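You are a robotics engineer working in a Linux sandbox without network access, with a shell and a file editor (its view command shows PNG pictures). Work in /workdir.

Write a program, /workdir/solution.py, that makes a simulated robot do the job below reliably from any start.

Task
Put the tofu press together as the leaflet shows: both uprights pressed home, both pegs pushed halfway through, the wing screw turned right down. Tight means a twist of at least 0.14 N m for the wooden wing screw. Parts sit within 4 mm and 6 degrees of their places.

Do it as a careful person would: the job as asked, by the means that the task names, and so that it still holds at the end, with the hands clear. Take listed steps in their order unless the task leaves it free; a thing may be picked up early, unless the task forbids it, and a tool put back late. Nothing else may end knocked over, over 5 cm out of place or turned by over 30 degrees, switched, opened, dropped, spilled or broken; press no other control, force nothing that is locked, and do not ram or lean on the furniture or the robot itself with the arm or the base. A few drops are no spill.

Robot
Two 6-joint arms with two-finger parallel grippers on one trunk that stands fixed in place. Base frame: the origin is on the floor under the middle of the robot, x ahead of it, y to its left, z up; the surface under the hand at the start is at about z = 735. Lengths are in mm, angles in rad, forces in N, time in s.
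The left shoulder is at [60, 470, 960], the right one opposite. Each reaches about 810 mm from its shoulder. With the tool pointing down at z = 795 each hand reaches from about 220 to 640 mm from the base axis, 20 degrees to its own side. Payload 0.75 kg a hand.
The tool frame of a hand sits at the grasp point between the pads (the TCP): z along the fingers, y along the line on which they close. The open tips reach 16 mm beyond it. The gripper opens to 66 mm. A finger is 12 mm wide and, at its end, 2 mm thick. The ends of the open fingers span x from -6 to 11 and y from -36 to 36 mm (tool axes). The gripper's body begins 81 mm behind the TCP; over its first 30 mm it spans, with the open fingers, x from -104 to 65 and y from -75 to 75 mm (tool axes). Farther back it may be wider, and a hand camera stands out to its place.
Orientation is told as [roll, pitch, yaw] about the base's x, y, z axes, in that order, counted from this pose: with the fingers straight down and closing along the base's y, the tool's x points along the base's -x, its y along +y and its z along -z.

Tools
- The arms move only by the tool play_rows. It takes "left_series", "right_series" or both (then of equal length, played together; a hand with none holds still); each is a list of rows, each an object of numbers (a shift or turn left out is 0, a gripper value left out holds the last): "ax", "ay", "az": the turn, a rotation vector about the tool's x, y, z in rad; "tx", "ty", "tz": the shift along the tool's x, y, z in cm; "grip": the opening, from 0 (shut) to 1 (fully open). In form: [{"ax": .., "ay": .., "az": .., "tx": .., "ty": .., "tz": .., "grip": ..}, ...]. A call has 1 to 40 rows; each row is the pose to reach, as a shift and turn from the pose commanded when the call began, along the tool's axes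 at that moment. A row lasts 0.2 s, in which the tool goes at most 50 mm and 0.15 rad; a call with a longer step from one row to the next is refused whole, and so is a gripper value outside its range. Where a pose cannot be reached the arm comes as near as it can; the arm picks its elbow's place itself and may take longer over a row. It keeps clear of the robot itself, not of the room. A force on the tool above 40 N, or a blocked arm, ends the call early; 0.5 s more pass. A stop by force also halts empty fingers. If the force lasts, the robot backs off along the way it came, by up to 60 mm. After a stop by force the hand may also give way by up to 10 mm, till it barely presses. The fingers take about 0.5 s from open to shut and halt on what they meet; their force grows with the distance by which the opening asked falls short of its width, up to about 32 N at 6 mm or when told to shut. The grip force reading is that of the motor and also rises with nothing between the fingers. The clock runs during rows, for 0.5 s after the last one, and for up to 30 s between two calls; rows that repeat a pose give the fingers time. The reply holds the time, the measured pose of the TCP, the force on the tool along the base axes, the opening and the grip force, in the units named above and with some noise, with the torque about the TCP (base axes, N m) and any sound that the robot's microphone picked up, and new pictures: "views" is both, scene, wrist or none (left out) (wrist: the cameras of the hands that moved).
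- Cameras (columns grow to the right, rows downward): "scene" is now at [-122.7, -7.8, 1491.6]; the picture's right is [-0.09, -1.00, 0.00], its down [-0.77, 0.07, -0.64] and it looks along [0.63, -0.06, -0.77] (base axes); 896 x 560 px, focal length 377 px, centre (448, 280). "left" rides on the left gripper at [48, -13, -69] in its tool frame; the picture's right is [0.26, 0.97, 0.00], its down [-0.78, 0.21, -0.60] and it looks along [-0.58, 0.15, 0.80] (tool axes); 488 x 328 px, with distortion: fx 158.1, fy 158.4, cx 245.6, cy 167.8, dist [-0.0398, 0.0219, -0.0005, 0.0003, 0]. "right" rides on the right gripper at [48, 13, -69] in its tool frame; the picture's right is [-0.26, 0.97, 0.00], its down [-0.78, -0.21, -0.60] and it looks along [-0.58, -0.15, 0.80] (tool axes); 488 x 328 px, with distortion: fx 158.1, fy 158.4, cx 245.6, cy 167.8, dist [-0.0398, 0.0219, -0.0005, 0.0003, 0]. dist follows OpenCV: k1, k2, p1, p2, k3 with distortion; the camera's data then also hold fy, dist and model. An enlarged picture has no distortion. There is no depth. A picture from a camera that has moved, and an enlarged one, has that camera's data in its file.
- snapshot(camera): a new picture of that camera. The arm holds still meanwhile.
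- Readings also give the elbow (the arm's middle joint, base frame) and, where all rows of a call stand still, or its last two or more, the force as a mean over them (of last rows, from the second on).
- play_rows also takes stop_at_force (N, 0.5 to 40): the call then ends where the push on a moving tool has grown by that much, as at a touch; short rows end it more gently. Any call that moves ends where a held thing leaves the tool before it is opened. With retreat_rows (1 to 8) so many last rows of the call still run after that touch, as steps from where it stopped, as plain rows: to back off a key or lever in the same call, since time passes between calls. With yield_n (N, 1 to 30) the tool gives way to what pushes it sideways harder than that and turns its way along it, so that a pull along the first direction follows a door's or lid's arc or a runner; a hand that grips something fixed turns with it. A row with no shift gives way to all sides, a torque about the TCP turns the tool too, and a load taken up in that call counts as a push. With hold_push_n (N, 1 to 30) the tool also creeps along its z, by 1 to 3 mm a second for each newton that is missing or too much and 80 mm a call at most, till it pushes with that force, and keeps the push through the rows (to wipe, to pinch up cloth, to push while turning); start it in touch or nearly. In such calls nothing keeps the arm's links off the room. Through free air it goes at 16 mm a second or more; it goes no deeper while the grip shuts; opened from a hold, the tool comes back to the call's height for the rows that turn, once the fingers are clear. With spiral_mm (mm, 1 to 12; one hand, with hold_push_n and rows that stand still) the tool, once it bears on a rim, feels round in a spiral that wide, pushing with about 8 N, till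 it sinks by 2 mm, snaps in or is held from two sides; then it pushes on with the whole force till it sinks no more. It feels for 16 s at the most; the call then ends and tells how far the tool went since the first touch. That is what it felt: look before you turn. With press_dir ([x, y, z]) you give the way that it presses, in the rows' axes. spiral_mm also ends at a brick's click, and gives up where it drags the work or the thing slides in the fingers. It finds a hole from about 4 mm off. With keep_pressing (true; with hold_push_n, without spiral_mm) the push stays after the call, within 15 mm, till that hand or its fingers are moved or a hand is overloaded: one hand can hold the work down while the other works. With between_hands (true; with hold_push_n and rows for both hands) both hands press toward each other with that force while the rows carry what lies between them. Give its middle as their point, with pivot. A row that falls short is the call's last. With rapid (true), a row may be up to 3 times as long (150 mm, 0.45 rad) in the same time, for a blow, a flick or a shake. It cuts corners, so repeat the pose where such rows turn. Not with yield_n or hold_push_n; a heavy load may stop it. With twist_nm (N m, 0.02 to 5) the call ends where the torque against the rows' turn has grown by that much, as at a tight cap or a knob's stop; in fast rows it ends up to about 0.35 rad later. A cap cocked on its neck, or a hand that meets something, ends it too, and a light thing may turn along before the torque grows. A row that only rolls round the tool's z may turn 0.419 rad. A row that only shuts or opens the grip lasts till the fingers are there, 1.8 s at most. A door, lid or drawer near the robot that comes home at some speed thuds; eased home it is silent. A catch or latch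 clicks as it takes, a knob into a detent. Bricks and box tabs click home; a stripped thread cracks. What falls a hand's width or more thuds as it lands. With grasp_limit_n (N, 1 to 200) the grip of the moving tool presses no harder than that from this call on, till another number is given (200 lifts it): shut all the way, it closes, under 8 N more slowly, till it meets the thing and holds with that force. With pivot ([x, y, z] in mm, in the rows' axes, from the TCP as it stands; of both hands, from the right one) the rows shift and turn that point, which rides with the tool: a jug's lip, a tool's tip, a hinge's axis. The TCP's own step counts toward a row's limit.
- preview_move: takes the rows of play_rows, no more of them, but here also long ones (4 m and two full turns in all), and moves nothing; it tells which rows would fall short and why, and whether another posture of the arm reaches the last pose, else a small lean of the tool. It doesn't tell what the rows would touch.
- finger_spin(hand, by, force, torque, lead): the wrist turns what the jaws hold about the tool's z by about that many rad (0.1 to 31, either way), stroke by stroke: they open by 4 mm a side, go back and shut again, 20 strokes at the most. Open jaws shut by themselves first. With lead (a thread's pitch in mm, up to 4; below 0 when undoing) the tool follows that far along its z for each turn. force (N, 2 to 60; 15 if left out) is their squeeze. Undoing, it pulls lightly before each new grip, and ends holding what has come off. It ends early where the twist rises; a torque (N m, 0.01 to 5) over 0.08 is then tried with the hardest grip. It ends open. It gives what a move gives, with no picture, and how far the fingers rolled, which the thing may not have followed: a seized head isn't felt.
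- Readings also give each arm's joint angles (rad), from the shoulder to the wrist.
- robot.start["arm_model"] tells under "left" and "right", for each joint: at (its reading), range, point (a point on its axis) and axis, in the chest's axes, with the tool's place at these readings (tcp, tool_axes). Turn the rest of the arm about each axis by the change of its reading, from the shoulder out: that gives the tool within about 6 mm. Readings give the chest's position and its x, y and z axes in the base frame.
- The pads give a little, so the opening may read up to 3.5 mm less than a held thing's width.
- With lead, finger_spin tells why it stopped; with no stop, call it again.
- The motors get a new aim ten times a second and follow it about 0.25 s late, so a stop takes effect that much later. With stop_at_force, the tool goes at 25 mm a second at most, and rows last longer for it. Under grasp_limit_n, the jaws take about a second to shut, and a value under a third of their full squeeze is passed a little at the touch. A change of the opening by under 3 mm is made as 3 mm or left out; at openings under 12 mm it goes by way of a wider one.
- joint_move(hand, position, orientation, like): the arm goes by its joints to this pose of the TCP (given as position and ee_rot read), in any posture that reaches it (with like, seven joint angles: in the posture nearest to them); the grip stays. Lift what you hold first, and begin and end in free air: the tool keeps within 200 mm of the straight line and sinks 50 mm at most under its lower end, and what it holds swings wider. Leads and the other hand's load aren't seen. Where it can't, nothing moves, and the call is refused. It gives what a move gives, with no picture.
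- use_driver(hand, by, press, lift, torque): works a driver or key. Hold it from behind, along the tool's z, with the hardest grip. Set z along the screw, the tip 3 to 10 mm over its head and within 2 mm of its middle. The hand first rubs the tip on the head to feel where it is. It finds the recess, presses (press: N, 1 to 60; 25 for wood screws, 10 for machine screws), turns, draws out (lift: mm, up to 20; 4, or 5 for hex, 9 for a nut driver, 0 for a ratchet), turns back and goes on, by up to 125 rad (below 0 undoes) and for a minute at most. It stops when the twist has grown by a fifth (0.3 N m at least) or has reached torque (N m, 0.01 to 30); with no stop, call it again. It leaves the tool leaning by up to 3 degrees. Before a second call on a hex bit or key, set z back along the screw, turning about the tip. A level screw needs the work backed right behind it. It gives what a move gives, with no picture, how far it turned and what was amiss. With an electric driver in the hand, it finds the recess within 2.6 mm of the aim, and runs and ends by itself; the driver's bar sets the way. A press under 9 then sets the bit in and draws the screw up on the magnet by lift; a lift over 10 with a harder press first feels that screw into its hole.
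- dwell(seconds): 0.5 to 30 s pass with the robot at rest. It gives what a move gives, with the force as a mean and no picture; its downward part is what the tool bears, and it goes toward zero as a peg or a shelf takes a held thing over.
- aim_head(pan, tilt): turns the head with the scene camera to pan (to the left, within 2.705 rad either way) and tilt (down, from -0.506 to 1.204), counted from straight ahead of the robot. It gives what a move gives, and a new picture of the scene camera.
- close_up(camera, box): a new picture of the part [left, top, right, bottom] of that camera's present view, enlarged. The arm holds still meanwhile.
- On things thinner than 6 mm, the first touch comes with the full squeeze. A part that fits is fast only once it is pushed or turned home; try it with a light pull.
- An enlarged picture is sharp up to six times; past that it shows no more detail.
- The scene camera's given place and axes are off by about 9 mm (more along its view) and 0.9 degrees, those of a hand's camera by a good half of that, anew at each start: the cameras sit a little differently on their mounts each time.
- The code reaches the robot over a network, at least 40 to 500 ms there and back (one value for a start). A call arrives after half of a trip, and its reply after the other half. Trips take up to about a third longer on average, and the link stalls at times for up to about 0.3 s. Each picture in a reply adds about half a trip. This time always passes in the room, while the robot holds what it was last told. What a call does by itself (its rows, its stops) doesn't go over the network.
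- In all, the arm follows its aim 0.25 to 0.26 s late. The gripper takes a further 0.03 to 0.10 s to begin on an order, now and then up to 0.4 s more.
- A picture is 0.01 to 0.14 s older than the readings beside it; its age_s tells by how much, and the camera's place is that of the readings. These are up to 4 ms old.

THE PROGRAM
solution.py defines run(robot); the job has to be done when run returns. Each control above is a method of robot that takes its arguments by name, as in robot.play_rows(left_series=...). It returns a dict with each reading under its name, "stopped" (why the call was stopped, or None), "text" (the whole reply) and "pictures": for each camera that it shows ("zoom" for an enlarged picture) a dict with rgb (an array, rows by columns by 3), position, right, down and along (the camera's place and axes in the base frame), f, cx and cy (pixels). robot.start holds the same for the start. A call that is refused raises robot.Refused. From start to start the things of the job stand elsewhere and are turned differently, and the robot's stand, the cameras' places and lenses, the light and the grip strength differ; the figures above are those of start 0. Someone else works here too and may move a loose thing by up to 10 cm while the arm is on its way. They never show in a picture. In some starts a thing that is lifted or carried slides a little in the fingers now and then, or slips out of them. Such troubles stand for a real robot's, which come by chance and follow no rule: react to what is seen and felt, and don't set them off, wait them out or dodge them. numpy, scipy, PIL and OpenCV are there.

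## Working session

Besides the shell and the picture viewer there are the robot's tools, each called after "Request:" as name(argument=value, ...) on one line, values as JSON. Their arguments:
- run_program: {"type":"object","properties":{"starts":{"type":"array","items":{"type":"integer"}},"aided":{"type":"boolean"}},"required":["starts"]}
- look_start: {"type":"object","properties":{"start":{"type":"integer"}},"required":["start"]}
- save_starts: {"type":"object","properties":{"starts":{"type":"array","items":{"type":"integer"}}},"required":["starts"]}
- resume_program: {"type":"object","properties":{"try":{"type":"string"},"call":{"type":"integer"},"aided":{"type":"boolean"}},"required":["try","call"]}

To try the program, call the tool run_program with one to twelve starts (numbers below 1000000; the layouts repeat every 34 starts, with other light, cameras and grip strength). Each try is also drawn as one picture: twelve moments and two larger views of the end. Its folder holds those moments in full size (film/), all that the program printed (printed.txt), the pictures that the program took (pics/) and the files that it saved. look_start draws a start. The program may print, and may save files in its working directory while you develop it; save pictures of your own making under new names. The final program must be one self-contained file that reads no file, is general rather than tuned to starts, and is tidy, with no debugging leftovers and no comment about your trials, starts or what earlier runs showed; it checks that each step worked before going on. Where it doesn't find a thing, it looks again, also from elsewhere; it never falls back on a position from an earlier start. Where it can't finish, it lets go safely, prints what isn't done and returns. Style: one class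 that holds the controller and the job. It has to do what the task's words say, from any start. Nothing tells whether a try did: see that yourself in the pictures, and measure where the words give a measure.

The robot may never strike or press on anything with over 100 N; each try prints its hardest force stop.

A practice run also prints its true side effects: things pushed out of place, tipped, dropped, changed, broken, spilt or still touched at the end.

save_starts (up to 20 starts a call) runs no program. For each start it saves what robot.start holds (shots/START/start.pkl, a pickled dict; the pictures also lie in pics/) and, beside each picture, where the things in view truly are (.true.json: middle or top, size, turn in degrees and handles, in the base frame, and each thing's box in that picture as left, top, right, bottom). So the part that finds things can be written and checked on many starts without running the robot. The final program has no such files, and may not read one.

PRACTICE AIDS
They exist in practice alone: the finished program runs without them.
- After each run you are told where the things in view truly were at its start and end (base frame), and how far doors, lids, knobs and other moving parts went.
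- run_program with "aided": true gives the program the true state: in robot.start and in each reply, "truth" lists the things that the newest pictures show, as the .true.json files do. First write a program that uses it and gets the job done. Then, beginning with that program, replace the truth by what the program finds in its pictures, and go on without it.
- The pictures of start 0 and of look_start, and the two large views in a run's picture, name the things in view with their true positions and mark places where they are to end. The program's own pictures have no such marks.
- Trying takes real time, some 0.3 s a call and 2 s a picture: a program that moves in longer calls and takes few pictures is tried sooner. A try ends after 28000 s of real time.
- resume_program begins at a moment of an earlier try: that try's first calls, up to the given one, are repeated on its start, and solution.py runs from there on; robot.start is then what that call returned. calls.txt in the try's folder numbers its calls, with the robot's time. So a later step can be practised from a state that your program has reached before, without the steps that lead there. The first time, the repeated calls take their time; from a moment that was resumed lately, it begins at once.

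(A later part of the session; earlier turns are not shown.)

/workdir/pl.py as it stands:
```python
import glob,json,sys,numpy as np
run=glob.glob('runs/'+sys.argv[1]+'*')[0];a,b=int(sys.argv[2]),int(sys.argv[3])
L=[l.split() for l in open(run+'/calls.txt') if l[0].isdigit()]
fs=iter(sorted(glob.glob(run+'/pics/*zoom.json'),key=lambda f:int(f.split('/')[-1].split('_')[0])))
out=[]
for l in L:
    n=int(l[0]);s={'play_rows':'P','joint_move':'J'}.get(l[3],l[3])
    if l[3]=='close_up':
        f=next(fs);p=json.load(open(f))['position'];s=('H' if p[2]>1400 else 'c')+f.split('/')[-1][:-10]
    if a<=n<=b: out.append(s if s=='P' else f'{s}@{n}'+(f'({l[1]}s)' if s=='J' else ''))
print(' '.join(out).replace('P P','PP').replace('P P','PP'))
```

```bash
cd /workdir; sed -n 330,466p src/l_job.py; cat src/j_plan.py
```

```text
        part, outs = step.part, (self.misfit(step.part, step).out, 26, 13, 0, -13)
        starts, doubt = [self.bedded(step, out) for out in outs], self.wandering(part, 5, 1)
        part.local, part.doubt = starts[0], doubt
        seen = self.look([], [part], np.vstack([carry(self.goal(step, out), part.shape.skin) for out in outs]))
        if seen.share(part) < 0.85:
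            self.best_match(seen.views, part, [part.local] + starts, doubt)

    def push_through(self, step):
        """Takes a peg anew by a free end, lifts it to the middle of its hole and leads it on till it stands
        out equally on both sides."""
        part, kind = step.part, step.kind
        at = world(part) @ kind.grasps
        there = pose(self.misfit(part, step).out * self.way_in(step)) @ at
        tools = np.stack([at, backed(at, 18), backed(at, 40), there, backed(there, 30)], 1)
        solids = self.obstacles(without=[part])
        costs = np.array([self.run_costs(arm, tools, kind.openings[:, None], solids) for arm in self.arms])
        if not np.isfinite(costs.min()):
            self.forget(part)
            raise Trouble(f"the {step.name} is out of reach")
        side, index = np.unravel_index(costs.argmin(), costs.shape)
        arm = self.arms[side]
        self.park(self.other(arm))
        self.close_on(arm, part, index)
        out, middle = self.misfit(part, step).out, [part.local[:3, 3]]
        self.base.doubt = self.base.doubt + sliding(0.1 * abs(out))
        if out > 10:
            self.settle(arm, self.goal(step, out) @ inverse(part.local), 0.5, middle, self.way_in(step), 3, 4.0)
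        self.settle(arm, self.goal(step) @ inverse(part.local), 1.0, tries=3, pace=4.0)
        self.let_go(arm)
        return arm

    # ------------------------------------------------------------ the wing screw

    PITCH = 5.0

    def wound(self, step, angle):
        """The screw's pose once it has been turned in by a further angle."""
        out = self.misfit(step.part, step).out - self.PITCH * angle / (2 * np.pi)
        return pose(self.goal(step, out)[:3, 3], turn((heading(world(step.part)) - angle) * Z))

    def rethread(self, step, angle, doubt):
        """Takes the screw to have turned by an angle, give or take so many degrees."""
        part = step.part
        part.local, part.parent = inverse(self.base.local) @ self.wound(step, angle), self.base
        rise = np.hypot(np.sqrt(part.doubt[2, 2]), 0.3 * abs(angle))
        part.doubt = np.linalg.inv(spread(np.array([0.3, 0.3, rise]), np.array([0.3, 0.3, doubt])))

    def skewed(self, grasps, angle):
        """Grasps of the screw with the hand set an angle ahead of its wing."""
        return pose(axes=turn(-angle * Z)) @ grasps

    def plan_stroke(self, step, arm, wings, ahead):
        """Which of these grasps turns the screw farthest with ease, and how far."""
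        kind, angles = step.kind, np.linspace(0, np.pi, 37)
        tools = np.array([self.wound(step, angle) for angle in angles]) @ self.skewed(kind.grasps[wings, None], ahead)
        runs = np.stack([tools[:, 1:], tools[:, :-1], backed(tools[:, 1:], 30), backed(tools[:, :-1], 40)], 2)
        openings = kind.openings[wings, None, None] + 30 * ahead
        costs = self.run_costs(arm, runs, openings, self.obstacles(without=[step.part]))
        distances = np.abs(backward(arm, tools[:, :1])[0] - arm.q).max(-1)
        merits = 4 * angles[1:] - np.maximum.accumulate(costs, 1) - 0.6 * distances
        skew_cost, least = (30, 18 * DEG) if self.misfit(step.part, step).out < 1.6 else (6, 30 * DEG)
        merits -= skew_cost * ahead + 30 * np.maximum(least - angles[1:], 0)
        index, k = np.unravel_index(merits.argmax(), merits.shape)
        return Record(arm=arm, index=wings[index], ahead=ahead, angle=angles[k + 1], merit=merits.max())

    def take_wing(self, step):
        """Takes the screw by its wing where a long stroke can follow. Fingers that shut on the wing's
        flat sides may be set a little ahead of it: they bring it round as they close."""
        part, kind = step.part, step.kind
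        pads = carry_all(kind.grasps, PAD[None])[:, 0]
        wings = np.nonzero((pads[:, 2] > 20) & (np.abs(pads[:, 1]) < 1) & (kind.grasps[:, 2, 2] < -0.1))[0]
        flats = wings[kind.widths[wings] < 20]
        choices = [(wings, 0.0)] + [(flats, angle * DEG) for angle in (8, 16, 24)]
        plans = [self.plan_stroke(step, arm, *choice) for arm in self.arms for choice in choices]
        near = {arm.side: length(arm.tool.local[:3, 3] - world(part)[:3, 3]) < 120 for arm in self.arms}
        plan = max(plans, key=lambda plan: plan.merit + 3 * near[plan.arm.side])
        if not np.isfinite(plan.merit):
            raise Trouble("the wing screw is out of reach")
        self.park(self.other(plan.arm))
        grasp = kind.grasps[plan.index]
        way = manner(plan.ahead)
        way.lean = inverse(grasp) @ self.skewed(grasp, plan.ahead)
        self.close_on(plan.arm, part, plan.index, way, again=near[plan.arm.side])
        self.rethread(step, plan.ahead, 2 + 0.5 * plan.ahead / DEG)
        return plan

    def stroke(self, arm, step, angle):
        """Turns the screw with the hand that holds its wing; tells whether the twist ended that."""
        start, postures = arm.tool.local.copy(), [arm.q]
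        grasp = inverse(self.wound(step, 0)) @ start
        for share in np.linspace(0, angle, int(angle / 0.11) + 2)[1:]:
            postures.append(self.posture(arm, self.wound(step, share) @ grasp, postures[-1]))
        try:
            self.follow(arm, postures[1:], 44.0, free=False, twist_nm=0.35)
        except Trouble as trouble:
            if "torque" not in str(trouble):
                raise
            return True
        finally:
            self.rethread(step, -gap(start, arm.tool.local)[5], 4)
            self.base.doubt = self.base.doubt + sliding(1.0, 1.5)
        return False

    def turn_wing(self, arm, step, room):
        """Turns the screw by an angle, in small steps near its seat, and tells whether it has come tight.
        It has once the torque reads well above the joints' friction, or holds the fingers apart, or turns
        the whole press: each of these takes more than 0.14 N m."""
        facing, halted, twist, friction = heading(self.base.local), False, 0.3, 0.5
        while arm.opening < step.part.width + 3.5:
            if halted or room < 2 * DEG:
                return False
            free = (self.misfit(step.part, step).out - 1.0) / self.PITCH * 2 * np.pi
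            angle = min(max(free, np.clip(13 * (0.8 - twist), 2.5, 8) * DEG), room)
            halted, room, twist = self.stroke(arm, step, angle), room - angle, arm.torque[2]
            if halted or free - angle < 1.0:
                if twist > max(friction + 0.3, 0.6):
                    break
                self.look([arm], [], np.vstack([self.outline(step.part), self.outline(self.base)]))
                if facing - heading(self.base.local) > 1.5 * DEG:
                    break
            friction = min(friction, twist)
        return self.misfit(step.part, step).out < 2.5

    def wind_down(self, step):
        """Turns the screw in, stroke by stroke, till it is tight."""
        for _ in range(70):
            if self.tight:
                return
            self.rethread(step, 0, 5)
            plan = self.take_wing(step)
            self.tight = self.turn_wing(plan.arm, step, plan.angle)
            self.let_go(plan.arm, 32.0)
            if self.tight:
                self.rethread(step, 0, 8)
                self.look_at([plan.arm], step.part, step)
                self.tight = self.misfit(step.part, step).out < 2.5
        raise Trouble("the wing screw does not come tight")

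    # ------------------------------------------------------------ planning

    HANDOVER_COST, RELAY_COST = 6.0, 32.0

    def strain(self, arm, tools):
        """How awkward each run of tool poses (last axis but two) is for an arm; inf if beyond it."""
        tools = np.array(tools)
        tools[..., :3, 3] -= arm.error[6:9]
        q, left = backward(arm, tools)
        q = q - arm.error[:6]
        room = np.minimum(q - arm.limits[:, 0], arm.limits[:, 1] - q).min(-1)
        cost = (22 / np.maximum(left - 3, 1e-3) + 0.12 / np.maximum(room - 0.08, 1e-5)
                + 0.2 / np.maximum(q[..., 4] - 0.15, 1e-5)).max(-1)
        jump = np.abs(q - q[..., :1, :]).max((-1, -2))
        return np.where((cost < 7) & (jump < 0.9), cost + jump, np.inf)

    def run_costs(self, arm, tools, openings, solids, slack=0.0):
        """The cost of each run of tool poses, with the hand's opening at each of them."""
        shape = tools.shape[:-3]
        openings = np.broadcast_to(openings, tools.shape[:-2]).reshape(-1, tools.shape[-3])
        tools = tools.reshape(-1, *tools.shape[-3:])
        costs = self.strain(arm, tools)
        some = np.nonzero(np.isfinite(costs))[0]
        if len(some):
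            keys = np.round(np.c_[tools[some, 0, :3].reshape(-1, 12) * 20 + 0.013, openings[some, 0]])
            _, first, back = np.unique(keys.astype(int), axis=0, return_index=True, return_inverse=True)
            room = hand_room(tools[some[first]], openings[some[first]], solids).min(1)[back.ravel()] + slack
            costs[some] += np.where(room > 0.3, 3 / (np.maximum(room, 0.3) + 0.5) - 0.35, np.inf)
        return costs.reshape(shape)

    def goal(self, step, out=0.0):
        """Where a step's part belongs, going by where its mates truly are, so many mm short of home."""
        home = self.base.local @ step.home
        moves = [carry(world(mate.part) @ inverse(self.base.local @ mate.part.home), self.in_kit(point))
                 - self.in_kit(point) for mate, point in step.mates]
        if len(moves) == 2:
            span = self.in_kit(step.mates[1][1]) - self.in_kit(step.mates[0][1])
            home = nudge(home, np.r_[0, 0, 0, 0, 0, np.cross(span, moves[1] - moves[0])[2] / (span @ span)])
        way = self.base.local[:3, :3] @ step.way
        move = np.mean(moves, 0) if moves else np.zeros(3)
        return shifted(home, move - (move @ way + out) * way)

    def put_costs(self, arm, part, step, grasps, widths, slack=0.0):
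        """What it costs to set a part in from each grasp, for each of its like turns and for each
        distance short of home at which it may be let go of."""
        costs, spans = [], widths[:, None, None] + np.array([0, 0, RELEASE, RELEASE])
        solids = self.obstacles(without=[part])
        for last in step.lasts:
            outs = (step.entry + 22, max(step.entry / 2, last), last, last)
            tools = np.array([self.goal(step, out) for out in outs]) @ (part.kind.twins @ grasps[:, None])[:, :, None]
            tools[:, :, 3] = backed(tools[:, :, 3], 30)
            costs.append(self.run_costs(arm, tools, spans, solids, slack) + 0.3 * (last - step.lasts[0]))
        return np.stack(costs, -1)

    def guard_costs(self, arm, tools, openings):
        """What it costs to come near the robot's body, which it guards by its own readings, in each run
        of tool poses. That counts for more with each grasp that has failed."""
        read = forward(arm, backward(arm, pose(-arm.error[6:9]) @ tools)[0] - arm.error[:6])[0]
        tools = np.concatenate([tools, self.trunk.local @ read], 1)
        room = hand_room(tools, openings, solids_of([self.trunk]), 20.0).min(1)
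        return np.where(room > -7, (20 - room) ** 2 / 70 * (1 + len(self.failures)), np.inf)

    def pick_costs(self, arm, part, way):
        """What it costs to take a part by each grasp; those like one that has failed cost more. Thin
        things are not taken with the hand leaning."""
        kind, openings = part.kind, opening_for(part.kind, way)[:, None]
        at = world(part) @ kind.grasps @ way.lean
        tools = np.stack([at, backed(at, 18), backed(at, 40), pose(30 * Z) @ at], 1)
        costs = self.run_costs(arm, tools, openings, self.obstacles(without=[part, self.trunk]), way.slack)
        some = np.isfinite(costs)
        costs[some] += self.guard_costs(arm, tools[some], openings[some])
        for failed in self.failures:
            costs += 2.5 * (np.linalg.norm((at - failed) * [40, 40, 40, 1], axis=(1, 2)) < 28)
        thick = (kind.widths > 23) | (kind is self.kinds.upright)
        return np.where(thick | (way.angle == 0), costs + way.cost, np.inf)

    def pair_costs(self, kind, grasp, width, opening, takes):
        """What it costs for the other hand to take each of these grasps while this one holds."""
        ways = np.stack([backed(kind.grasps[takes], d) for d in (0, 20, 45)], 1)
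        hands = [frame(grasp, shape=hand_shape(round(span))) for span in (width, opening)]
        hands.append(frame(backed(grasp, 25), shape=hands[1].shape))
        room = hand_room(ways, kind.openings[takes, None], solids_of(hands), 20.0).min(1)
        return np.where(room > 5, 14 / np.maximum(room, 5) - 0.7, np.inf)

    def spread_best(self, kind, costs, count):
        """The cheapest grasps, leaving out those much like a cheaper one."""
        marks = carry_all(kind.grasps, np.array([PAD, (0, 0, -45), (25, 0, 0)])).reshape(len(costs), -1)
        costs, chosen = costs.copy(), []
        while len(chosen) < count and np.isfinite(costs.min()):
            chosen.append(int(costs.argmin()))
            costs[np.linalg.norm(marks - marks[chosen[-1]], axis=1) < (12 if len(kind.twins) == 2 else 24)] = np.inf
        return np.array(chosen, int)

    def values(self, part, step):
        """For each arm, what it costs to finish the step from each grasp without letting go."""
        kind = part.kind
        return {arm.side: self.put_costs(arm, part, step, kind.grasps, kind.widths).min((1, 2)) + kind.costs
                for arm in self.arms}

    def passes(self, kind, grasp, width, opening, theirs, mine):
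        """The other hand's grasps, with what it costs to finish by way of each. Where that hand
        cannot finish, it is to hold the part while this one takes it anew."""
        takes = self.spread_best(kind, theirs, 40)
        costs = self.pair_costs(kind, grasp, width, opening, takes) + theirs[takes] if len(takes) else np.zeros(0)
        if not np.isfinite(costs).any():
            takes, costs = self.spread_best(kind, kind.costs, 150), np.full(150, np.inf)
            costs = costs[:len(takes)]
            for last in self.spread_best(kind, mine, 8):
                onward = self.pair_costs(kind, kind.grasps[last], kind.widths[last], kind.openings[last], takes)
                costs = np.minimum(costs, onward + mine[last] + self.HANDOVER_COST)
            costs = costs + 0.5 * kind.costs[takes] + self.pair_costs(kind, grasp, width, opening, takes)
        return takes, costs + self.HANDOVER_COST

    def plan_pick(self, part, step):
        """The arm, grasp and manner with which the step costs least in all. At worst the part is taken
        only to be laid down again where it is handier."""
        kind, values, options = part.kind, self.values(part, step), []
        for way in MANNERS:
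            if any(o.cost < 10 + way.cost and o.way.cost < way.cost for o in options):
                continue
            for arm in self.arms:
                picks = self.pick_costs(arm, part, way)
                mine, theirs = values[arm.side], values[self.other(arm).side]
                for costs in (picks + mine, picks + 0.5 * kind.costs + self.RELAY_COST):
                    options.append(Record(arm=arm, index=int(costs.argmin()), way=way, cost=costs.min(), direct=True))
                for k in self.spread_best(kind, picks + 0.5 * kind.costs, 24):
                    start = picks[k] + 0.5 * kind.costs[k]
                    if start + self.HANDOVER_COST + min(theirs.min(), 9 + mine.min()) < min(o.cost for o in options):
                        costs = self.passes(kind, kind.grasps[k], kind.widths[k], kind.openings[k], theirs, mine)[1]
                        options.append(Record(arm=arm, index=k, way=way, cost=start + costs.min(), direct=False))
        return min(options, key=lambda option: option.cost)

    def plan_meeting(self, giver, part, step):
        """The other hand's grasp, and a pose of the part at which both arms are at ease; or None."""
        kind, taker, grasp = part.kind, self.other(giver), inverse(part.local)
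        values = self.values(part, step)
        opening = part.width + RELEASE
        takes, costs = self.passes(kind, grasp, part.width, opening, values[taker.side], values[giver.side])
        chance = np.random.default_rng(1)
        places = np.tile(np.eye(4), (5000, 1, 1))
        places[:, :3, :3] = Rotation.from_quat(chance.standard_normal((5000, 4))).as_matrix()
        places[:, :3, 3] = chance.uniform((280, -90, SURFACE + 110), (460, 90, SURFACE + 240), (5000, 3))
        gives = np.stack([places @ grasp, backed(places @ grasp, 45)], 1)
        overhang = np.maximum(self.on_board((-180, 0, 0))[0] - places[:, 0, 3], 0)
        ease = self.strain(giver, gives) + (places[:, 2, 3] - SURFACE - 110) / 80 + overhang / 40
        places, gives, ease = (v[np.isfinite(ease)] for v in (places, gives, ease))
        solids, best = self.obstacles(without=[part]), None
        for k in np.argsort(costs)[:5]:
            if not np.isfinite(costs[k]):
                break
            tools = np.stack([backed(places @ kind.grasps[takes[k]], d) for d in (0, 45, 80)], 1)
            total = costs[k] + 0.6 * (ease + self.strain(taker, tools))
            some = np.argsort(total)[:250]
            room = np.minimum(hand_room(np.concatenate([tools[some], gives[some]], 1), 50.0, solids, 30.0).min(1),
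                              clearance(carry_all(places[some], kind.shape.skin), 0, solids).min(1))
            total = np.where(room >= 27, total[some], np.inf)
            if np.isfinite(total.min()) and (best is None or total.min() < best.cost):
                best = Record(cost=total.min(), index=takes[k], place=places[some[total.argmin()]])
        return best

    def plan_touch(self, part, line):
        """An arm, and its pose for any point, with which the shut fingertips can follow a line downward."""
        axes = Rotation.from_quat(np.random.default_rng(2).standard_normal((9000, 4))).as_matrix()
        leans = np.arccos(-axes[:, 2, 2])
        axes, leans = axes[leans < 65 * DEG], leans[leans < 65 * DEG]
        corners = np.array([(x, y, 16) for x in (-1.3, 8.3) for y in (-2.5, 2.5)]) @ axes.transpose(0, 2, 1)
        tips = corners[np.arange(len(axes)), corners[..., 2].argmin(1)]
        tools = np.tile(np.eye(4), (len(axes), len(line), 1, 1))
        tools[..., :3, :3], tools[..., :3, 3] = axes[:, None], line - tips[:, None]
        solids = self.obstacles(without=[part])
        costs = np.array([self.run_costs(arm, tools, 0.0, solids) + 4 * leans ** 2 for arm in self.arms])
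        side, k = np.unravel_index(costs.argmin(), costs.shape)
        if not np.isfinite(costs.min()):
            raise Trouble(f"the top of the {part.name} is out of reach")
        return self.arms[side], lambda point: pose(point - tips[k], axes[k])

    def plan_rest(self, arm, step):
        """A tool pose at which the held part lies on a free spot of the board, as it would by itself if
        the arm can manage that, and from which the step can be done."""
        part, chance, count = arm.held, np.random.default_rng(3), 6000
        rests, twins = (np.array(turns)[chance.integers(len(turns), size=count), :3, :3]
                        for turns in (part.kind.rests, part.kind.twins))
        tilts = chance.standard_normal((count, 3)) * chance.choice((0, 0, 0.25, 0.7), (count, 1))
        middles = np.array([carry(inverse(self.board.local), world(part)[:3, 3]), (-150, 0, 0)])
        spots = chance.choice(middles, count)
        spots += chance.standard_normal((count, 3)) * chance.choice((40, 150), (count, 1))
        places = np.tile(np.eye(4), (count, 1, 1))
        places[:, :3, :3] = turn(chance.uniform(-np.pi, np.pi, (count, 1)) * Z) @ turn(tilts) @ rests @ twins
        places[:, :3, 3] = self.on_board(np.clip(spots, (-165, -390, BOARD_TOP), (60, 390, BOARD_TOP)))
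        places[:, 2, 3] += 1.0 - (places[:, 2, :3] @ part.shape.skin.T).min(1)
        tools, solids = places @ inverse(part.local), self.obstacles(without=[part])
        runs = np.stack([tools, backed(tools, 30), pose(40 * Z) @ tools], 1)
        costs = self.run_costs(arm, runs, part.width + RELEASE, solids, 1.0) + 20 * np.linalg.norm(tilts, axis=1)
        some = np.nonzero(np.isfinite(costs))[0]
        if not len(some):
            raise Trouble(f"there is no room to lay the {part.name} down")
        room = clearance(carry_all(pose(25 * Z) @ places[some], part.shape.skin[::2]), 0, solids, 25.0).min(1)
        costs = costs[some] - room + np.abs(backward(arm, tools[some])[0] - arm.q).sum(1)
        grasp, best = part.local, (np.inf, None)
        for k in np.argsort(costs)[:25]:
            if best[0] > costs[k] + 0.5 * self.RELAY_COST:
                part.local = inverse(arm.tool.local) @ places[some[k]]
                best = min(best, (costs[k] + min(self.plan_pick(part, step).cost, 50), some[k]))
        part.local = grasp
        return tools[best[1]]

    def lay_out_steps(self):
        """The leaflet's steps. Home is the part's pose in kit axes and way the way it goes in. It has
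        to pass gates, so many mm short of home, with some play; it may be let go of at any of lasts.
        Before the first gate it is kept clear of its way by so much, to get over an edge."""
        kinds = self.kinds

        def step(name, kind, place, gates, play, axes=None, way=-Z, mates=(), lasts=(0,), clear=0 * Z):
            self.steps.append(Record(name=name, kind=kind, home=pose(place, axes), gates=gates, entry=gates[0],
                                     play=play, way=way, mates=mates, lasts=lasts, clear=clear, part=None,
                                     begun=False, done=False))
            return self.steps[-1]

        longs = [step(name + " long side", kinds.long, (k * GROOVE_X, 0, 27), [6], 0.5)
                 for name, k in (("far", 1), ("near", -1))]
        sides = (("left", 1), ("right", -1))
        for name, k in sides:
            step(name + " short side", kinds.short, (0, k * NOTCH_Y, 30), [60, 30], 0.5, turn(np.pi * unit(X + Y)),
                 mates=[(side, (side.home[0, 3], k * NOTCH_Y, 45)) for side in longs], lasts=(0, 9, 18))
        plate = step("plate", kinds.plate, (0, 0, 19), [60], 1.0, lasts=(0, 6, 12, 20))
        step("block", kinds.block, (0, 0, 38), [50, 28], 0.8, mates=[(plate, (0, 0, 30))])
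        posts = [step(name + " upright", kinds.upright, (0, k * POST_Y, 53), [18], 0.5) for name, k in sides]
        beam = step("beam", kinds.beam, (0, 0, 88), [48], 0.7,
                    mates=[(post, post.home[:3, 3] + 65 * Z) for post in posts])
        for (name, k), post in zip(sides, posts):
            step(name + " peg", kinds.peg, (0, k * POST_Y, 105.1), [52, 29], 0.6, turn(np.pi / 2 * Y), X,
                 [(post, (0, k * POST_Y, 105))], (0, 26), 4 * Z)
        step("wing screw", kinds.screw, (0, 0, 101.2), [34.3], 0.8, mates=[(beam, (0, 0, 100))], lasts=(19,))
```

```bash
cd /workdir; cat runs/053_start297/printed.txt | head -60; ls runs/053_start297 runs/053_start297/film; wc -l runs/053_start297/calls.txt; cat src/i_see.py
```

```text
near long side: the left arm was stopped: stopped in row 6 (left hand): the held thing left the tool; the commanded pose is now the measured one
near long side: the fingers missed the long side
near long side: no long side is in sight that could be taken
near long side: no long side is in sight that could be taken
near long side: no long side is in sight that could be taken
near long side: no long side is in sight that could be taken
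near long side: no long side is in sight that could be taken
near long side: no long side is in sight that could be taken
near long side: no long side is in sight that could be taken
near long side: no long side is in sight that could be taken
the near long side could not be fitted
Not done: near long side, left short side, right short side, plate, block, left upright, right upright, beam, left peg, right peg, wing screw
runs/053_start297:
calls.txt
film
film.png
pics
printed.txt
solution.py

runs/053_start297/film:
00_0s.png
01_14s.png
02_38s.png
03_60s.png
04_83s.png
05_103s.png
06_130s.png
07_157s.png
08_187s.png
09_230s.png
10_274s.png
11_310s.png
163 runs/053_start297/calls.txt

    # ------------------------------------------------------------ seeing

    def blockers(self):
        return [self.trunk, self.board, self.base] + self.parts + [n for a in self.arms for n in [a.tool] + a.links]

    def built(self):
        """The base and the parts that are on it."""
        return [self.base] + [part for part in self.parts if part.parent is self.base]

    def picture(self, eye, points, margin=12.0):
        """An enlarged picture that takes in these points, with so many mm around them."""
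        lens = self.lenses[eye.name]
        local = carry(inverse(world(eye)), points)
        depth = np.maximum(local[:, 2:], 0.3 * np.linalg.norm(local, axis=1, keepdims=True))
        pixels, border = lens.centre + lens.f * local[:, :2] / depth, lens.f * margin / depth
        low, high = np.clip((pixels - border).min(0), 0, lens.size), np.clip((pixels + border).max(0), 0, lens.size)
        size = lens.size * np.clip(((high - low) / lens.size).max(), 1 / 6, 0.98)
        corner = np.clip((low + high - size) / 2, 0, lens.size - size)
        reply = self.robot.close_up(camera=eye.name, box=np.r_[corner, corner + size].tolist())
        return new_view(reply["pictures"]["zoom"], eye)

    def in_kit(self, points):
        return carry(self.base.local, points)

    def on_board(self, points):
        return carry(world(self.board), points)

    def over_base(self, points):
        return (np.abs(carry(inverse(self.base.local), points)[..., :2]) < (100, 150)).all(-1)

    def new_part(self, kind, place, shift=2.0, angle=2.0):
        part = frame(place, shape=kind.shape, name=kind.name)
        part.kind, part.doubt, part.step, part.merit = kind, np.linalg.inv(spread(shift, angle)), None, 1.0
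        return part

    def find_kit(self, pan, tilt):
        """Finds the base with the board and its racks, and with them the head camera's true pose.
        Gives pictures of the table, or None."""
        picture = self.take(self.robot.aim_head(pan=pan, tilt=tilt))["pictures"]["scene"]
        given = camera_pose(picture)
        self.head = frame(given, name="scene")
        view = new_view(picture, self.head)
        self.base = frame(pose(), shape=base_shape())
        self.board = frame(pose(), self.base, board_shape())
        self.table = frame(pose(), self.board)
        self.table.fronts = np.full(len(STRIPS), 130)
        turns = turn(np.arange(-16, 17, 4)[:, None] * DEG * Z)
        spots = level_net((330, 720), (-260, 260), SURFACE - TABLE_TOP, 6)
        tone = view.image[..., 1]
        wood = np.clip((tone - np.percentile(sample(tone, project(view, spots)[0]), 25) - 0.18) / 0.2, 0, 1)
        scores = sweep(view, self.base.shape, turns, spots, wood, np.zeros(wood.shape, bool))
        kinds, flipped = self.kinds, turn(np.pi * X)
        stowed = [(kinds.long, pose((x, 300, 9))) for x in (30, 85)]
        stowed += [(kinds.short, pose((x, 300, 6), flipped)) for x in (-30, -85)]
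        stowed += [(kinds.peg, pose((-155, y, -10), turn(np.pi / 2 * Y))) for y in (-200, -255)]
        self.parts = [self.new_part(kind, place, 1.5, 1.0) for kind, place in stowed]
        for part in self.parts:
            part.parent = self.base
        things = [self.base, self.board] + self.parts
        level = np.diag([10, 10, 0.01, 1e-5, 1e-5, 3 * DEG]) ** 2
        depth = 14 ** 2 * np.outer(*[np.r_[given[:3, 2], 0, 0, 0]] * 2)
        head_belief = (self.head, given, np.linalg.inv(np.linalg.inv(spread(7, 0.8)) + depth))
        for _ in range(4):
            k, i = np.unravel_index(scores.argmax(), scores.shape)
            scores[:, np.linalg.norm(spots - spots[i], axis=1) < 25] = -9
            self.base.local, self.head.local = pose(spots[i], turns[k]), given.copy()
            views = self.survey()
            for _ in range(3):
                search(views, things, things, self.base, level * 0.3)
                search(views, things, things, self.head, np.linalg.inv(spread(3, 0.3)) + depth, 3000)
                beliefs = [(self.base, self.base.local.copy(), np.linalg.inv(level * 4)), head_belief]
                result = fit(views, things, things, beliefs, (9, 6, 4, 2.5, 1.5))
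                if min(result.share(self.base), result.share(*things)) > 0.68:
                    break
            if result.share(*things) > 0.58:
                break
        else:
            return None
        views += [self.picture(self.head, self.in_kit([(-85, -135, -24), (-85, 135, -24), (85, 0, 0)]))]
        fit(views, things, things, beliefs, (2.5, 1.5, 1, 1))
        for node in self.parts + [self.board]:
            attach(node, None)
        self.base.doubt = sliding(0.5)
        self.head.home = self.head.local.copy()
        return views[:2]

    def survey(self):
        return [self.picture(self.head, self.on_board([(-260, 560 * s, -30), (-260, -60 * s, -30), (110, 0, 40)]))
                for s in (1, -1)]

    def overlook(self, arm):
        """Pictures of an arm's side of the table from above, by its hand's camera."""
        side = np.sign(arm.shoulder[1])
        self.grip(arm, FULL_OPENING)
        station = self.within_reach(arm, pose(self.on_board((-90, 150 * side, 250)), TOOL_DOWN))
        self.travel(arm, self.posture(arm, station))
        self.look([arm], [], self.outline(self.base), head=False)
        return [self.picture(arm.eye, self.on_board([(x, y * side, BOARD_TOP) for x in (-190, 160) for y in span]))
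                for span in ((-40, 240), (200, 480))]

    def within_reach(self, arm, tool):
        while backward(arm, tool)[1] < 25:
            tool = shifted(tool, 10 * unit(arm.shoulder - tool[:3, 3]) * [1, 1, 0.2])
        return tool

    def outline(self, part, near=None, reach=70.0):
        """A thing's skin in the base frame, or what of it lies within reach of a point."""
        points = carry(world(part), part.shape.skin)
        if near is None:
            return points
        distances = np.linalg.norm(points - near, axis=1)
        return points[distances < max(reach, distances.min() + 10)]

    def woodiness(self, view):
        """Where a picture shows any wood, and where pale wood. Wood is redder than the board; in a glare
        it is hardly so, but much lighter."""
        pixels = project(view, self.on_board(level_net((-210, 110), (-440, 440), BOARD_TOP, 20)))[0]
        pixels = pixels[((pixels > 0) & (pixels < view.size)).all(1)]
        colours = sample(view.image, pixels) if len(pixels) > 8 else view.image.reshape(-1, 3)
        tones = colours[:, 1] + 0.5 * colours[:, 2]
        plain = np.median(colours[tones <= np.percentile(tones, 50 if len(pixels) > 8 else 20)], axis=0)
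        light, red, yellow = np.moveaxis(view.image - plain, 2, 0)
        glaring = np.minimum((light - 0.36) / 0.1, np.minimum(red - 0.05, yellow + 0.03) / 0.06)
        wood = np.clip(np.maximum((red + 0.5 * yellow - 0.2) / 0.18, glaring), 0, 1)
        return wood, wood * np.clip(np.minimum(0.56 - red, light + 0.45) / 0.1, 0, 1)

    def wood_in(self, view, kind):
        """Where a picture has the colour of a kind of part, and where that tells nothing."""
        (wood, pale), nodes = self.woodiness(view), [node for node in self.blockers() if node is not self.board]
        grid = np.mgrid[0:view.size[1], 0:view.size[0]][::-1].transpose(1, 2, 0)
        x, y, _ = np.moveaxis(carry(inverse(self.board.local), ray_to_level(view, grid, SURFACE)), 2, 0)
        beyond = (x < -252) | (x > np.interp(y, STRIPS, self.table.fronts)) | (np.abs(y) > 585)
        if kind.pale:
            wood = np.where(silhouette(view, [self.base], 3), pale, wood)
            nodes = [node for node in nodes if node is not self.base]
        return wood, beyond | silhouette(view, nodes, 2)

    def note_clutter(self, views):
        """Notes, strip by strip, how far the table behind the board is free of other things."""
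        depths = np.arange(128, 206, 3)
        points = self.on_board(np.stack(np.broadcast_arrays(depths[:, None], STRIPS, TABLE_TOP), -1))
        taken = np.zeros(points.shape[:2], bool)
        for view in views:
            pixels = project(view, points)[0]
            other = self.woodiness(view)[0] * ~silhouette(view, [self.base] + self.parts, 4)
            taken |= (sample(other, pixels) > 0.5) & ((pixels > 0) & (pixels < view.size)).all(-1)
        fronts = np.where(taken, depths[:, None], np.where(np.abs(STRIPS) < 230, 160, depths[-1])).min(0)
        self.table.fronts = minimum_filter1d(fronts, 5) - 3
        self.table.shape = table_shape(self.table.fronts)

    def sight(self, view, part):
        return unit(world(part)[:3, 3] - world(view.eye)[:3, 3])

    def lay_down(self, part, view, perched):
        """Slides a part along the camera's line of sight till it rests on the board or the table. It is left
        higher where it would lie well inside some other thing or, if perched, on the first thing it meets."""
        up = part.local[:3, 2] * np.sign(part.local[2, 2])
        if up[2] > np.cos(8 * DEG):
            part.local = nudge(part.local, np.r_[0, 0, 0, np.cross(up, Z)])
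        ray = self.sight(view, part)
        places = np.array([shifted(part.local, ray * s) for s in np.arange(-90, 70, 0.6)])
        points = carry_all(places, np.vstack([part.shape.skin, part.shape.edges[::5, :3]]))
        local = carry(inverse(self.board.local), points)
        on_board = (local[..., 0] > -220) & (local[..., 0] < 120) & (np.abs(local[..., 1]) < 450)
        floor = np.where(on_board, BOARD_TOP, np.where(local[..., 0] > -255, TABLE_TOP, -1e3))
        above = np.logical_and.accumulate((local[..., 2] - floor).min(1) > -0.7)
        others = solids_of([n for n in [self.board, self.base] + self.parts if n is not part])
        room = clearance(points[above], 0, others, 1.0).min(1)
        free = np.nonzero(np.logical_and.accumulate(room > -0.7) if perched else room > -3.5)[0]
        if len(free):
            part.local = places[free[-1]]

    def judge(self, part, view, wood, known, reaches=(5, 3, 1.5, 1), perched=False):
        """Fits a guess at a loose part to a picture and notes how well it matches."""
        blockers = self.blockers() + [part]
        for spans in (reaches, reaches[-2:]):
            self.lay_down(part, view, perched)
            tilt = 0.7 if abs(part.local[2, 2]) > 0.999 else 5
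            belief = spread(np.array([6, 6, 1.5]), np.array([tilt, tilt, 10]))
            result = fit([view], [part], blockers, [(part, part.local.copy(), belief)], spans)
        sunk = -clearance(self.outline(part), 0, solids_of([self.board, self.base] + self.parts), 1.0).min()
        part.merit = result.share(part) * overlap(view, part, wood, known) - 0.05 * np.clip(sunk - 2, 0, 3)
        poor, ray = max(0.85 - part.merit, 0), np.r_[self.sight(view, part), 0, 0, 0]
        part.doubt = result.covariance + np.linalg.inv(spread(0.7 + 6 * poor, 1.2 + 15 * poor)) + 9 * np.outer(ray, ray)
        return part

    def guesses(self, kind, view):
        """Places and turns at which a part of this kind may lie in a picture, with their merits."""
        wood, known = self.wood_in(view, kind)
        spare = cv2.erode(((wood > 0.5) & ~known).astype(np.uint8), np.ones((3, 3), np.uint8))
        pixels = np.argwhere(spare[::3, ::3])[:, ::-1] * 3.0
        pixels = pixels[::1 + len(pixels) // 1500]
        parts, half_turn = [], max(20, int(0.32 * np.abs(kind.shape.skin).max()))
        for rest in kind.rests if len(pixels) else ():
            count = 2 * half_turn if abs(rest[2, 2]) < 0.99 else half_turn if len(kind.twins) == 2 else 1
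            turns = turn(np.arange(count)[:, None] * np.pi / half_turn * Z) @ rest
            level = self.base.local[2, 3] - (kind.shape.skin @ rest[2]).min()
            places = ray_to_level(view, pixels, level)
            places = np.where(self.over_base(places)[:, None], places, ray_to_level(view, pixels, level + BOARD_TOP))
            scores = sweep(view, kind.shape, turns, places, wood, known)
            for _ in range(3):
                k, i = np.unravel_index(scores.argmax(), scores.shape)
                parts.append((scores[k, i], self.new_part(kind, pose(places[i], turns[k]))))
                alike = np.einsum("nij,ij->n", turns, turns[k]) > 2.75
                scores[np.outer(alike, np.linalg.norm(pixels - pixels[i], axis=1) < 14)] = -9
        best = max([score for score, _ in parts], default=0)
        return [self.judge(part, view, wood, known, (7, 4, 2.5, 2)) for score, part in parts if score > 0.6 * best]

    def find(self, kind, views):
        """Finds a loose part of this kind among the wood in the pictures that is not yet explained."""
        guesses = sorted((part for view in views for part in self.guesses(kind, view)), key=lambda part: -part.merit)
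        found = []
        while guesses and guesses[0].merit > 0.2 and len(found) < 3 and all(part.merit < 0.6 for part in found):
            sight = self.sight(views[0], guesses[0])
            alike = [part for part in guesses if length(self.sight(views[0], part) - sight) < 0.045]
            found.append(self.refine(alike[:8], self.picture(views[0].eye, self.outline(alike[0]), 25)))
            guesses = [part for part in guesses if not among(part, alike)]
        return max((part for part in found if part.merit > 0.35), key=lambda part: part.merit, default=None)

    def refine(self, guesses, view):
        """The best of these guesses at one part, and of poses like them, by an enlarged picture."""
        best, kind = guesses[0], guesses[0].kind
        rivals = [part.local for part in guesses] + [best.local @ pose(axes=turn(v)) for v in self.look_alikes(kind)]
        levers = np.array([np.linalg.norm(np.cross(kind.shape.skin, axis), axis=1).max() for axis in (X, Y, Z)])
        wood, known = self.wood_in(view, kind)
        best.merit = 0
        for _ in range(4):
            tried = [self.judge(self.new_part(kind, place), view, wood, known) for place in rivals]
            merit, best = best.merit, max(tried + [best], key=lambda part: part.merit)
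            raised = self.judge(self.new_part(kind, best.local), view, wood, known, perched=True)
            best = max(best, raised, key=lambda part: part.merit)
            if best.merit > 0.9 or best.merit < merit + 0.02:
                break
            rivals = [best.local @ pose(axes=turn(k * v)) for v in np.diag(8 / levers) for k in (-1, 1)]
            leaders = [best]
            for part in sorted(tried, key=lambda part: -part.merit) if best.merit < 0.75 else ():
                if all(part.local[2, :3] @ leader.local[2, :3] < 0.8 for leader in leaders):
                    leaders.append(part)
            for leader in leaders[:4]:
                probe = self.new_part(kind, leader.local)
                girth = np.ptp(self.outline(probe)[:, :2], axis=0).max()
                doubt = np.linalg.inv(spread(3, 250 / levers.max())) + sliding(1, 350 / girth)
                search([view], [probe], self.blockers() + [probe], probe, doubt)
                rivals.append(probe.local)
        self.turned_over(best, view)
        return best

    def turned_over(self, part, view):
        """Tells by its grey disc whether the block is the other way up than believed, and amends that."""
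        if part.kind is not self.kinds.block:
            return False
        eye = world(view.eye)[:3, 3]
        facing = -self.sight(view, part) @ world(part)[:3, 2]
        ring = turn(np.arange(16)[:, None] * np.pi / 8 * Z) @ X
        rings = [carry(world(part), radius * ring + 28 * np.sign(facing) * Z) for radius in (6, 16.5)]
        solids = solids_of([node for node in self.blockers() if node is not part])
        rings = [points[~hidden(points, eye, solids, 1.5)] for points in rings]
        if abs(facing) < 0.3 or min(len(points) for points in rings) < 8:
            return False
        middle, rim = (np.median(sample(view.image[..., 1], project(view, points)[0])) for points in rings)
        if (middle < rim - 0.2) == (facing > 0):
            return False
        part.local = part.local @ pose(axes=turn(np.pi * X))
        return True

    def look_alikes(self, kind):
        """Turns under which a part has much the same outline."""
        if kind is self.kinds.upright:
            return [np.pi * X, np.pi / 2 * Z, np.pi * unit(X + Y)]
        if kind is self.kinds.screw:
            return [a * DEG * Z for a in (-60, -30, 30, 60, 90)]
        if kind is self.kinds.beam:
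            return [np.pi / 2 * Y]
        return [np.pi * X] if kind is self.kinds.block else []

    def missing(self, kind):
        return sum(step.kind is kind for step in self.steps) - sum(part.kind is kind for part in self.parts)

    def find_parts(self, views):
        """Seeks whatever parts are not accounted for, the large ones first."""
        kinds = self.kinds
        large = (kinds.beam, kinds.long, kinds.short, kinds.plate, kinds.upright)
        for kind in (*large, kinds.block, kinds.screw, kinds.peg):
            for _ in range(self.missing(kind)):
                part = self.find(kind, views)
                if part:
                    self.parts.append(part)

    def find_fingers(self, arm, views):
        """Finds where the hand's camera truly sits from the outline of the open fingers."""
        given, best = arm.eye.local.copy(), None
        for start in np.array([(0, 0, 0), (5, 5, 5), (-5, 5, -5), (5, -5, -5), (-5, -5, 5)], float):
            arm.eye.local = shifted(given, start)
            fingers = frame(pose(), arm.tool, hand_shape(FULL_OPENING))
            search(views, [fingers], [], arm.eye, np.linalg.inv(spread(5, 0.1)))
            result = fit(views, [fingers], [], [(arm.eye, given, spread(7, 0.25))], (3, 2, 1.5, 1, 1))
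            if best is None or result.share(fingers) > best[0]:
                best = (result.share(fingers), arm.eye.local)
        arm.eye.local = best[1]

    def calibrate(self, arm):
        """Learns an arm's error by looking at the base from a few sides."""
        self.grip(arm, FULL_OPENING)
        tips = [(0, -45, 16), (0, 45, 16), (0, 0, -25)]
        views = [self.picture(arm.eye, carry(arm.tool.local, tips))]
        toward = unit((self.base.local[:3, 3] - arm.shoulder) * [1, 1, 0])
        facing, good = np.arctan2(toward[1], toward[0]), 0
        for back, high, lean, spin in ((170, 200, 0, 0), (130, 170, -0.3, 0.9), (130, 170, 0.3, -0.9)) * 2:
            axes = turn(facing * Z) @ turn(lean * X) @ turn(-0.25 * Y) @ turn(spin * Z) @ TOOL_DOWN
            target = self.within_reach(arm, pose(self.base.local[:3, 3] - back * toward + high * Z, axes))
            self.travel(arm, self.posture(arm, target))
            if len(views) == 1:
                views.append(self.picture(arm.eye, carry(arm.tool.local, tips)))
                self.find_fingers(arm, views)
            seen = self.look([arm], [], self.in_kit([(x, y, 0) for x in (-120, 100) for y in (-200, 200)]), head=False)
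            good += seen.share(self.base) > 0.55
            if good == 3:
                return
        raise Trouble(f"the {arm.side} hand's camera does not find the base")

    def look(self, arms, parts, points, head=True):
        """Fits the hands, what they hold, the base and the given parts to new pictures of these
        points. Where one of them matches poorly, it is sought more and more widely."""
        views = [self.picture(arm.eye, points) for arm in arms] + ([self.picture(self.head, points)] if head else [])
        held = [arm.held for arm in arms if arm.held]
        for part in held:
            part.doubt = part.doubt + np.linalg.inv(spread(0.4, 0.5)) * (part.parent is not self.base)
        parts = [part for part in parts if not among(part, held)] + held
        nodes = [arm.tool for arm in arms] + parts + [self.base]
        things = [self.base, self.board] + [p for p in self.parts if p.step or among(p, parts)]
        starts = [node.local.copy() for node in nodes]
        doubts = [self.tool_doubt(arm) for arm in arms] + [node.doubt for node in nodes[len(arms):]]
        result, at_base = self.match(views, things, nodes, starts, doubts), head and self.over_base(points).any()
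        for limit, shift, angle in ((0.78, 5, 9), (0.6, 15, 22)):
            poor = [part for part in parts if result.share(part) < limit and not (part.step and limit > 0.7)]
            lost = at_base and result.seen(*self.built()) > 20 and result.share(*self.built()) < limit - 0.13
            if not poor and not lost:
                break
            judged, poor = poor + self.built() * bool(lost), poor + [self.base] * bool(lost)
            found = [node.local for node in nodes]
            wider = [doubt + self.wandering(node, shift, angle) if among(node, poor) else doubt
                     for node, doubt in zip(nodes, doubts)]
            second = self.match(views, things, nodes, starts, wider)
            if second.share(*judged) > result.share(*judged) + 0.07:
                result = second
            else:
                for node, place in zip(nodes, found):
                    node.local = place
        result.views = views
        if result.share(*things) < 0.35:
            for node, start in zip(nodes, starts):
                node.local = start
            return result
        blocks = [result.covariance[6 * k:6 * k + 6, 6 * k:6 * k + 6] for k in range(len(nodes))]
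        for arm, block in zip(arms, blocks):
            self.correct(arm, block)
        for part, block in zip(parts, blocks[len(arms):]):
            part.doubt = block + np.linalg.inv(spread(0.15, 0.1))
        self.base.doubt = blocks[-1] + sliding(0.1)
        return result

    def wandering(self, node, shift, angle):
        """The covariance of the ways in which a thing may have moved unseen."""
        if node is self.base:
            return sliding(shift, angle / 2)
        if node.parent is None:
            return sliding(shift, angle / 2) + np.linalg.inv(spread(shift / 4, angle / 5))
        if node.parent is not self.base:
            return swinging(node, shift, angle)
        if node.kind is self.kinds.screw:
            return np.linalg.inv(spread(shift / 10, np.array([0.2, 0.2, 1]) * angle))
        if node.kind is self.kinds.peg:
            return np.linalg.inv(spread(np.array([shift, 0.6, 0.15]), np.array([0.3, 0.2, 2.0])))
        if node.kind is self.kinds.long:
            foot = node.local[:3, 3] * [1, 1, 0]
            return pivoting(node, foot, np.array([0.1, 0.1, 0.2]) * shift, np.array([0.1, 0.5, 0.05]) * angle)
        return np.linalg.inv(spread(shift / 2, angle / 2))

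    def match(self, views, things, nodes, starts, doubts):
        """Fits frames from these starting poses, with a search first for those much in doubt."""
        blockers = self.blockers()
        for node, start in zip(nodes, starts):
            node.local = start.copy()
        sizes = [np.sqrt(np.diag(d)[:3].max()) + 60 * np.sqrt(np.diag(d)[3:].max()) for d in doubts]
        for node, doubt, size in zip(nodes, doubts, sizes):
            if size > 3.5:
                search(views, things, blockers, node, doubt * 1.5, 4000 if size > 10 else 1500)
        beliefs = [(node, start, np.linalg.inv(doubt)) for node, start, doubt in zip(nodes, starts, doubts)]
        beliefs.append((self.head, self.head.home, spread(0.4, 0.02)))
        return fit(views, things, blockers, beliefs, (4, 2.5, 1.5, 1, 1) if max(sizes) > 2 else (2.5, 1.5, 1, 1))

    def best_match(self, views, node, starts, doubt):
        """Fits one thing, or the base with all that is on it, from each of these poses and leaves it at
        the best; tells how well it matches."""
        things = self.built() if node is self.base else [node]
        tries = [(self.match(views, things, [node], [start], [doubt]).share(*things), node.local) for start in starts]
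        share, node.local = max(tries, key=lambda attempt: attempt[0])
        node.doubt = doubt * min(1.0, 2.0 / doubt[0, 0])
        return share
```

```bash
cd /workdir; cut -c1-150 runs/053_start297/calls.txt | sed -n 30,163p; python3 pl.py 053_start297 40 163 | tr '\n' ' ' | cut -c1-3000
```

```text
30 68.3 s close_up
31 72.2 s play_rows
32 72.3 s close_up
33 77.1 s play_rows
34 77.2 s close_up
35 82.7 s play_rows
36 83.5 s joint_move
37 84.9 s play_rows
38 89.9 s play_rows
39 89.9 s close_up
40 90.0 s close_up
41 92.1 s play_rows
42 92.2 s close_up
43 92.3 s close_up
44 94.6 s play_rows
45 96.1 s play_rows
46 97.7 s play_rows
47 99.4 s play_rows
48 100.5 s play_rows
49 103.1 s play_rows
50 103.2 s close_up
51 103.3 s close_up
52 111.1 s play_rows
53 111.2 s close_up
54 111.2 s close_up
55 113.6 s play_rows
56 115.2 s play_rows
57 115.2 s close_up
58 115.3 s close_up
59 117.1 s play_rows
60 118.6 s play_rows
61 120.2 s play_rows
62 121.8 s play_rows
63 123.3 s play_rows
64 125.0 s play_rows
65 126.6 s play_rows
66 127.7 s play_rows
67 128.9 s play_rows
68 130.1 s play_rows
69 130.1 s close_up
70 130.2 s close_up
71 131.9 s play_rows
72 135.1 s play_rows
73 135.2 s close_up
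74 135.2 s close_up
75 140.7 s play_rows
76 140.8 s close_up
77 140.8 s close_up
78 143.0 s play_rows
79 144.5 s play_rows
80 144.6 s close_up
81 144.7 s close_up
82 147.0 s play_rows
83 148.6 s play_rows
84 150.1 s play_rows
85 151.3 s play_rows
86 153.9 s play_rows
87 153.9 s close_up
88 154.0 s close_up
89 157.1 s play_rows
90 161.7 s play_rows
91 162.4 s joint_move
92 162.5 s close_up
93 162.6 s close_up
94 167.9 s close_up
95 170.7 s play_rows
96 177.1 s play_rows
97 177.1 s close_up
98 177.2 s close_up
99 180.8 s play_rows
100 182.3 s play_rows
101 182.4 s close_up
102 182.5 s close_up
103 185.6 s play_rows
104 187.2 s play_rows
105 188.8 s play_rows
106 190.3 s play_rows
107 191.5 s play_rows
108 192.7 s play_rows
109 195.5 s play_rows
110 201.8 s play_rows
111 202.6 s joint_move
112 202.7 s close_up
113 202.8 s close_up
114 208.1 s close_up
115 211.2 s close_up
116 211.3 s close_up
117 217.5 s close_up
118 219.4 s close_up
119 219.5 s close_up
120 226.2 s close_up
121 230.2 s play_rows
122 234.2 s play_rows
123 234.2 s close_up
124 234.4 s close_up
125 234.5 s close_up
126 239.7 s play_rows
127 240.5 s joint_move
128 241.5 s play_rows
129 246.5 s play_rows
130 246.5 s close_up
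131 246.7 s close_up
132 246.8 s close_up
133 252.8 s play_rows
134 253.6 s joint_move
135 253.8 s close_up
136 253.9 s close_up
137 258.7 s close_up
138 260.6 s close_up
139 260.6 s close_up
140 265.4 s close_up
141 267.5 s close_up
142 267.6 s close_up
143 272.5 s close_up
144 274.2 s close_up
145 274.4 s close_up
146 278.9 s close_up
147 281.1 s play_rows
148 285.1 s play_rows
149 285.2 s close_up
150 285.3 s close_up
151 285.4 s close_up
152 290.3 s play_rows
153 291.1 s joint_move
154 292.1 s play_rows
155 297.0 s play_rows
156 297.1 s close_up
157 297.2 s close_up
158 297.3 s close_up
159 303.3 s play_rows
160 304.1 s joint_move
161 304.4 s close_up
162 304.5 s close_up
163 310.4 s close_up
H052@40 P c054@42 H055@43 PPPPPP c064@50 H065@51 P c068@53 H069@54 PP c072@57 H073@58 PPPPPPPPPP c087@69 H088@70 PP c091@73 H092@74 P c095@76 H096@77 PP c099@80 H100@81 PPPPP c107@87 H108@88 PP J@91(162.4s) H113@92 H114@93 H115@94 PP c120@97 H121@98 PP c124@101 H125@102 PPPPPPPP J@111(202.6s) H137@112 H138@113 H139@114 H140@115 H141@116 H142@117 H144@118 H145@119 H146@120 PP c150@123 c151@124 c152@125 P J@127(240.5s) PP c158@130 c159@131 c160@132 P J@134(253.6s) H163@135 H164@136 H165@137 H166@138 H168@139 H169@140 H170@141 H171@142 H172@143 H173@144 H174@145 H176@146 PP c179@149 c180@150 c181@151 P J@153(291.1s) PP c187@156 c188@157 c189@158 P J@160(304.1s) H192@161 H193@162 H194@163 
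```

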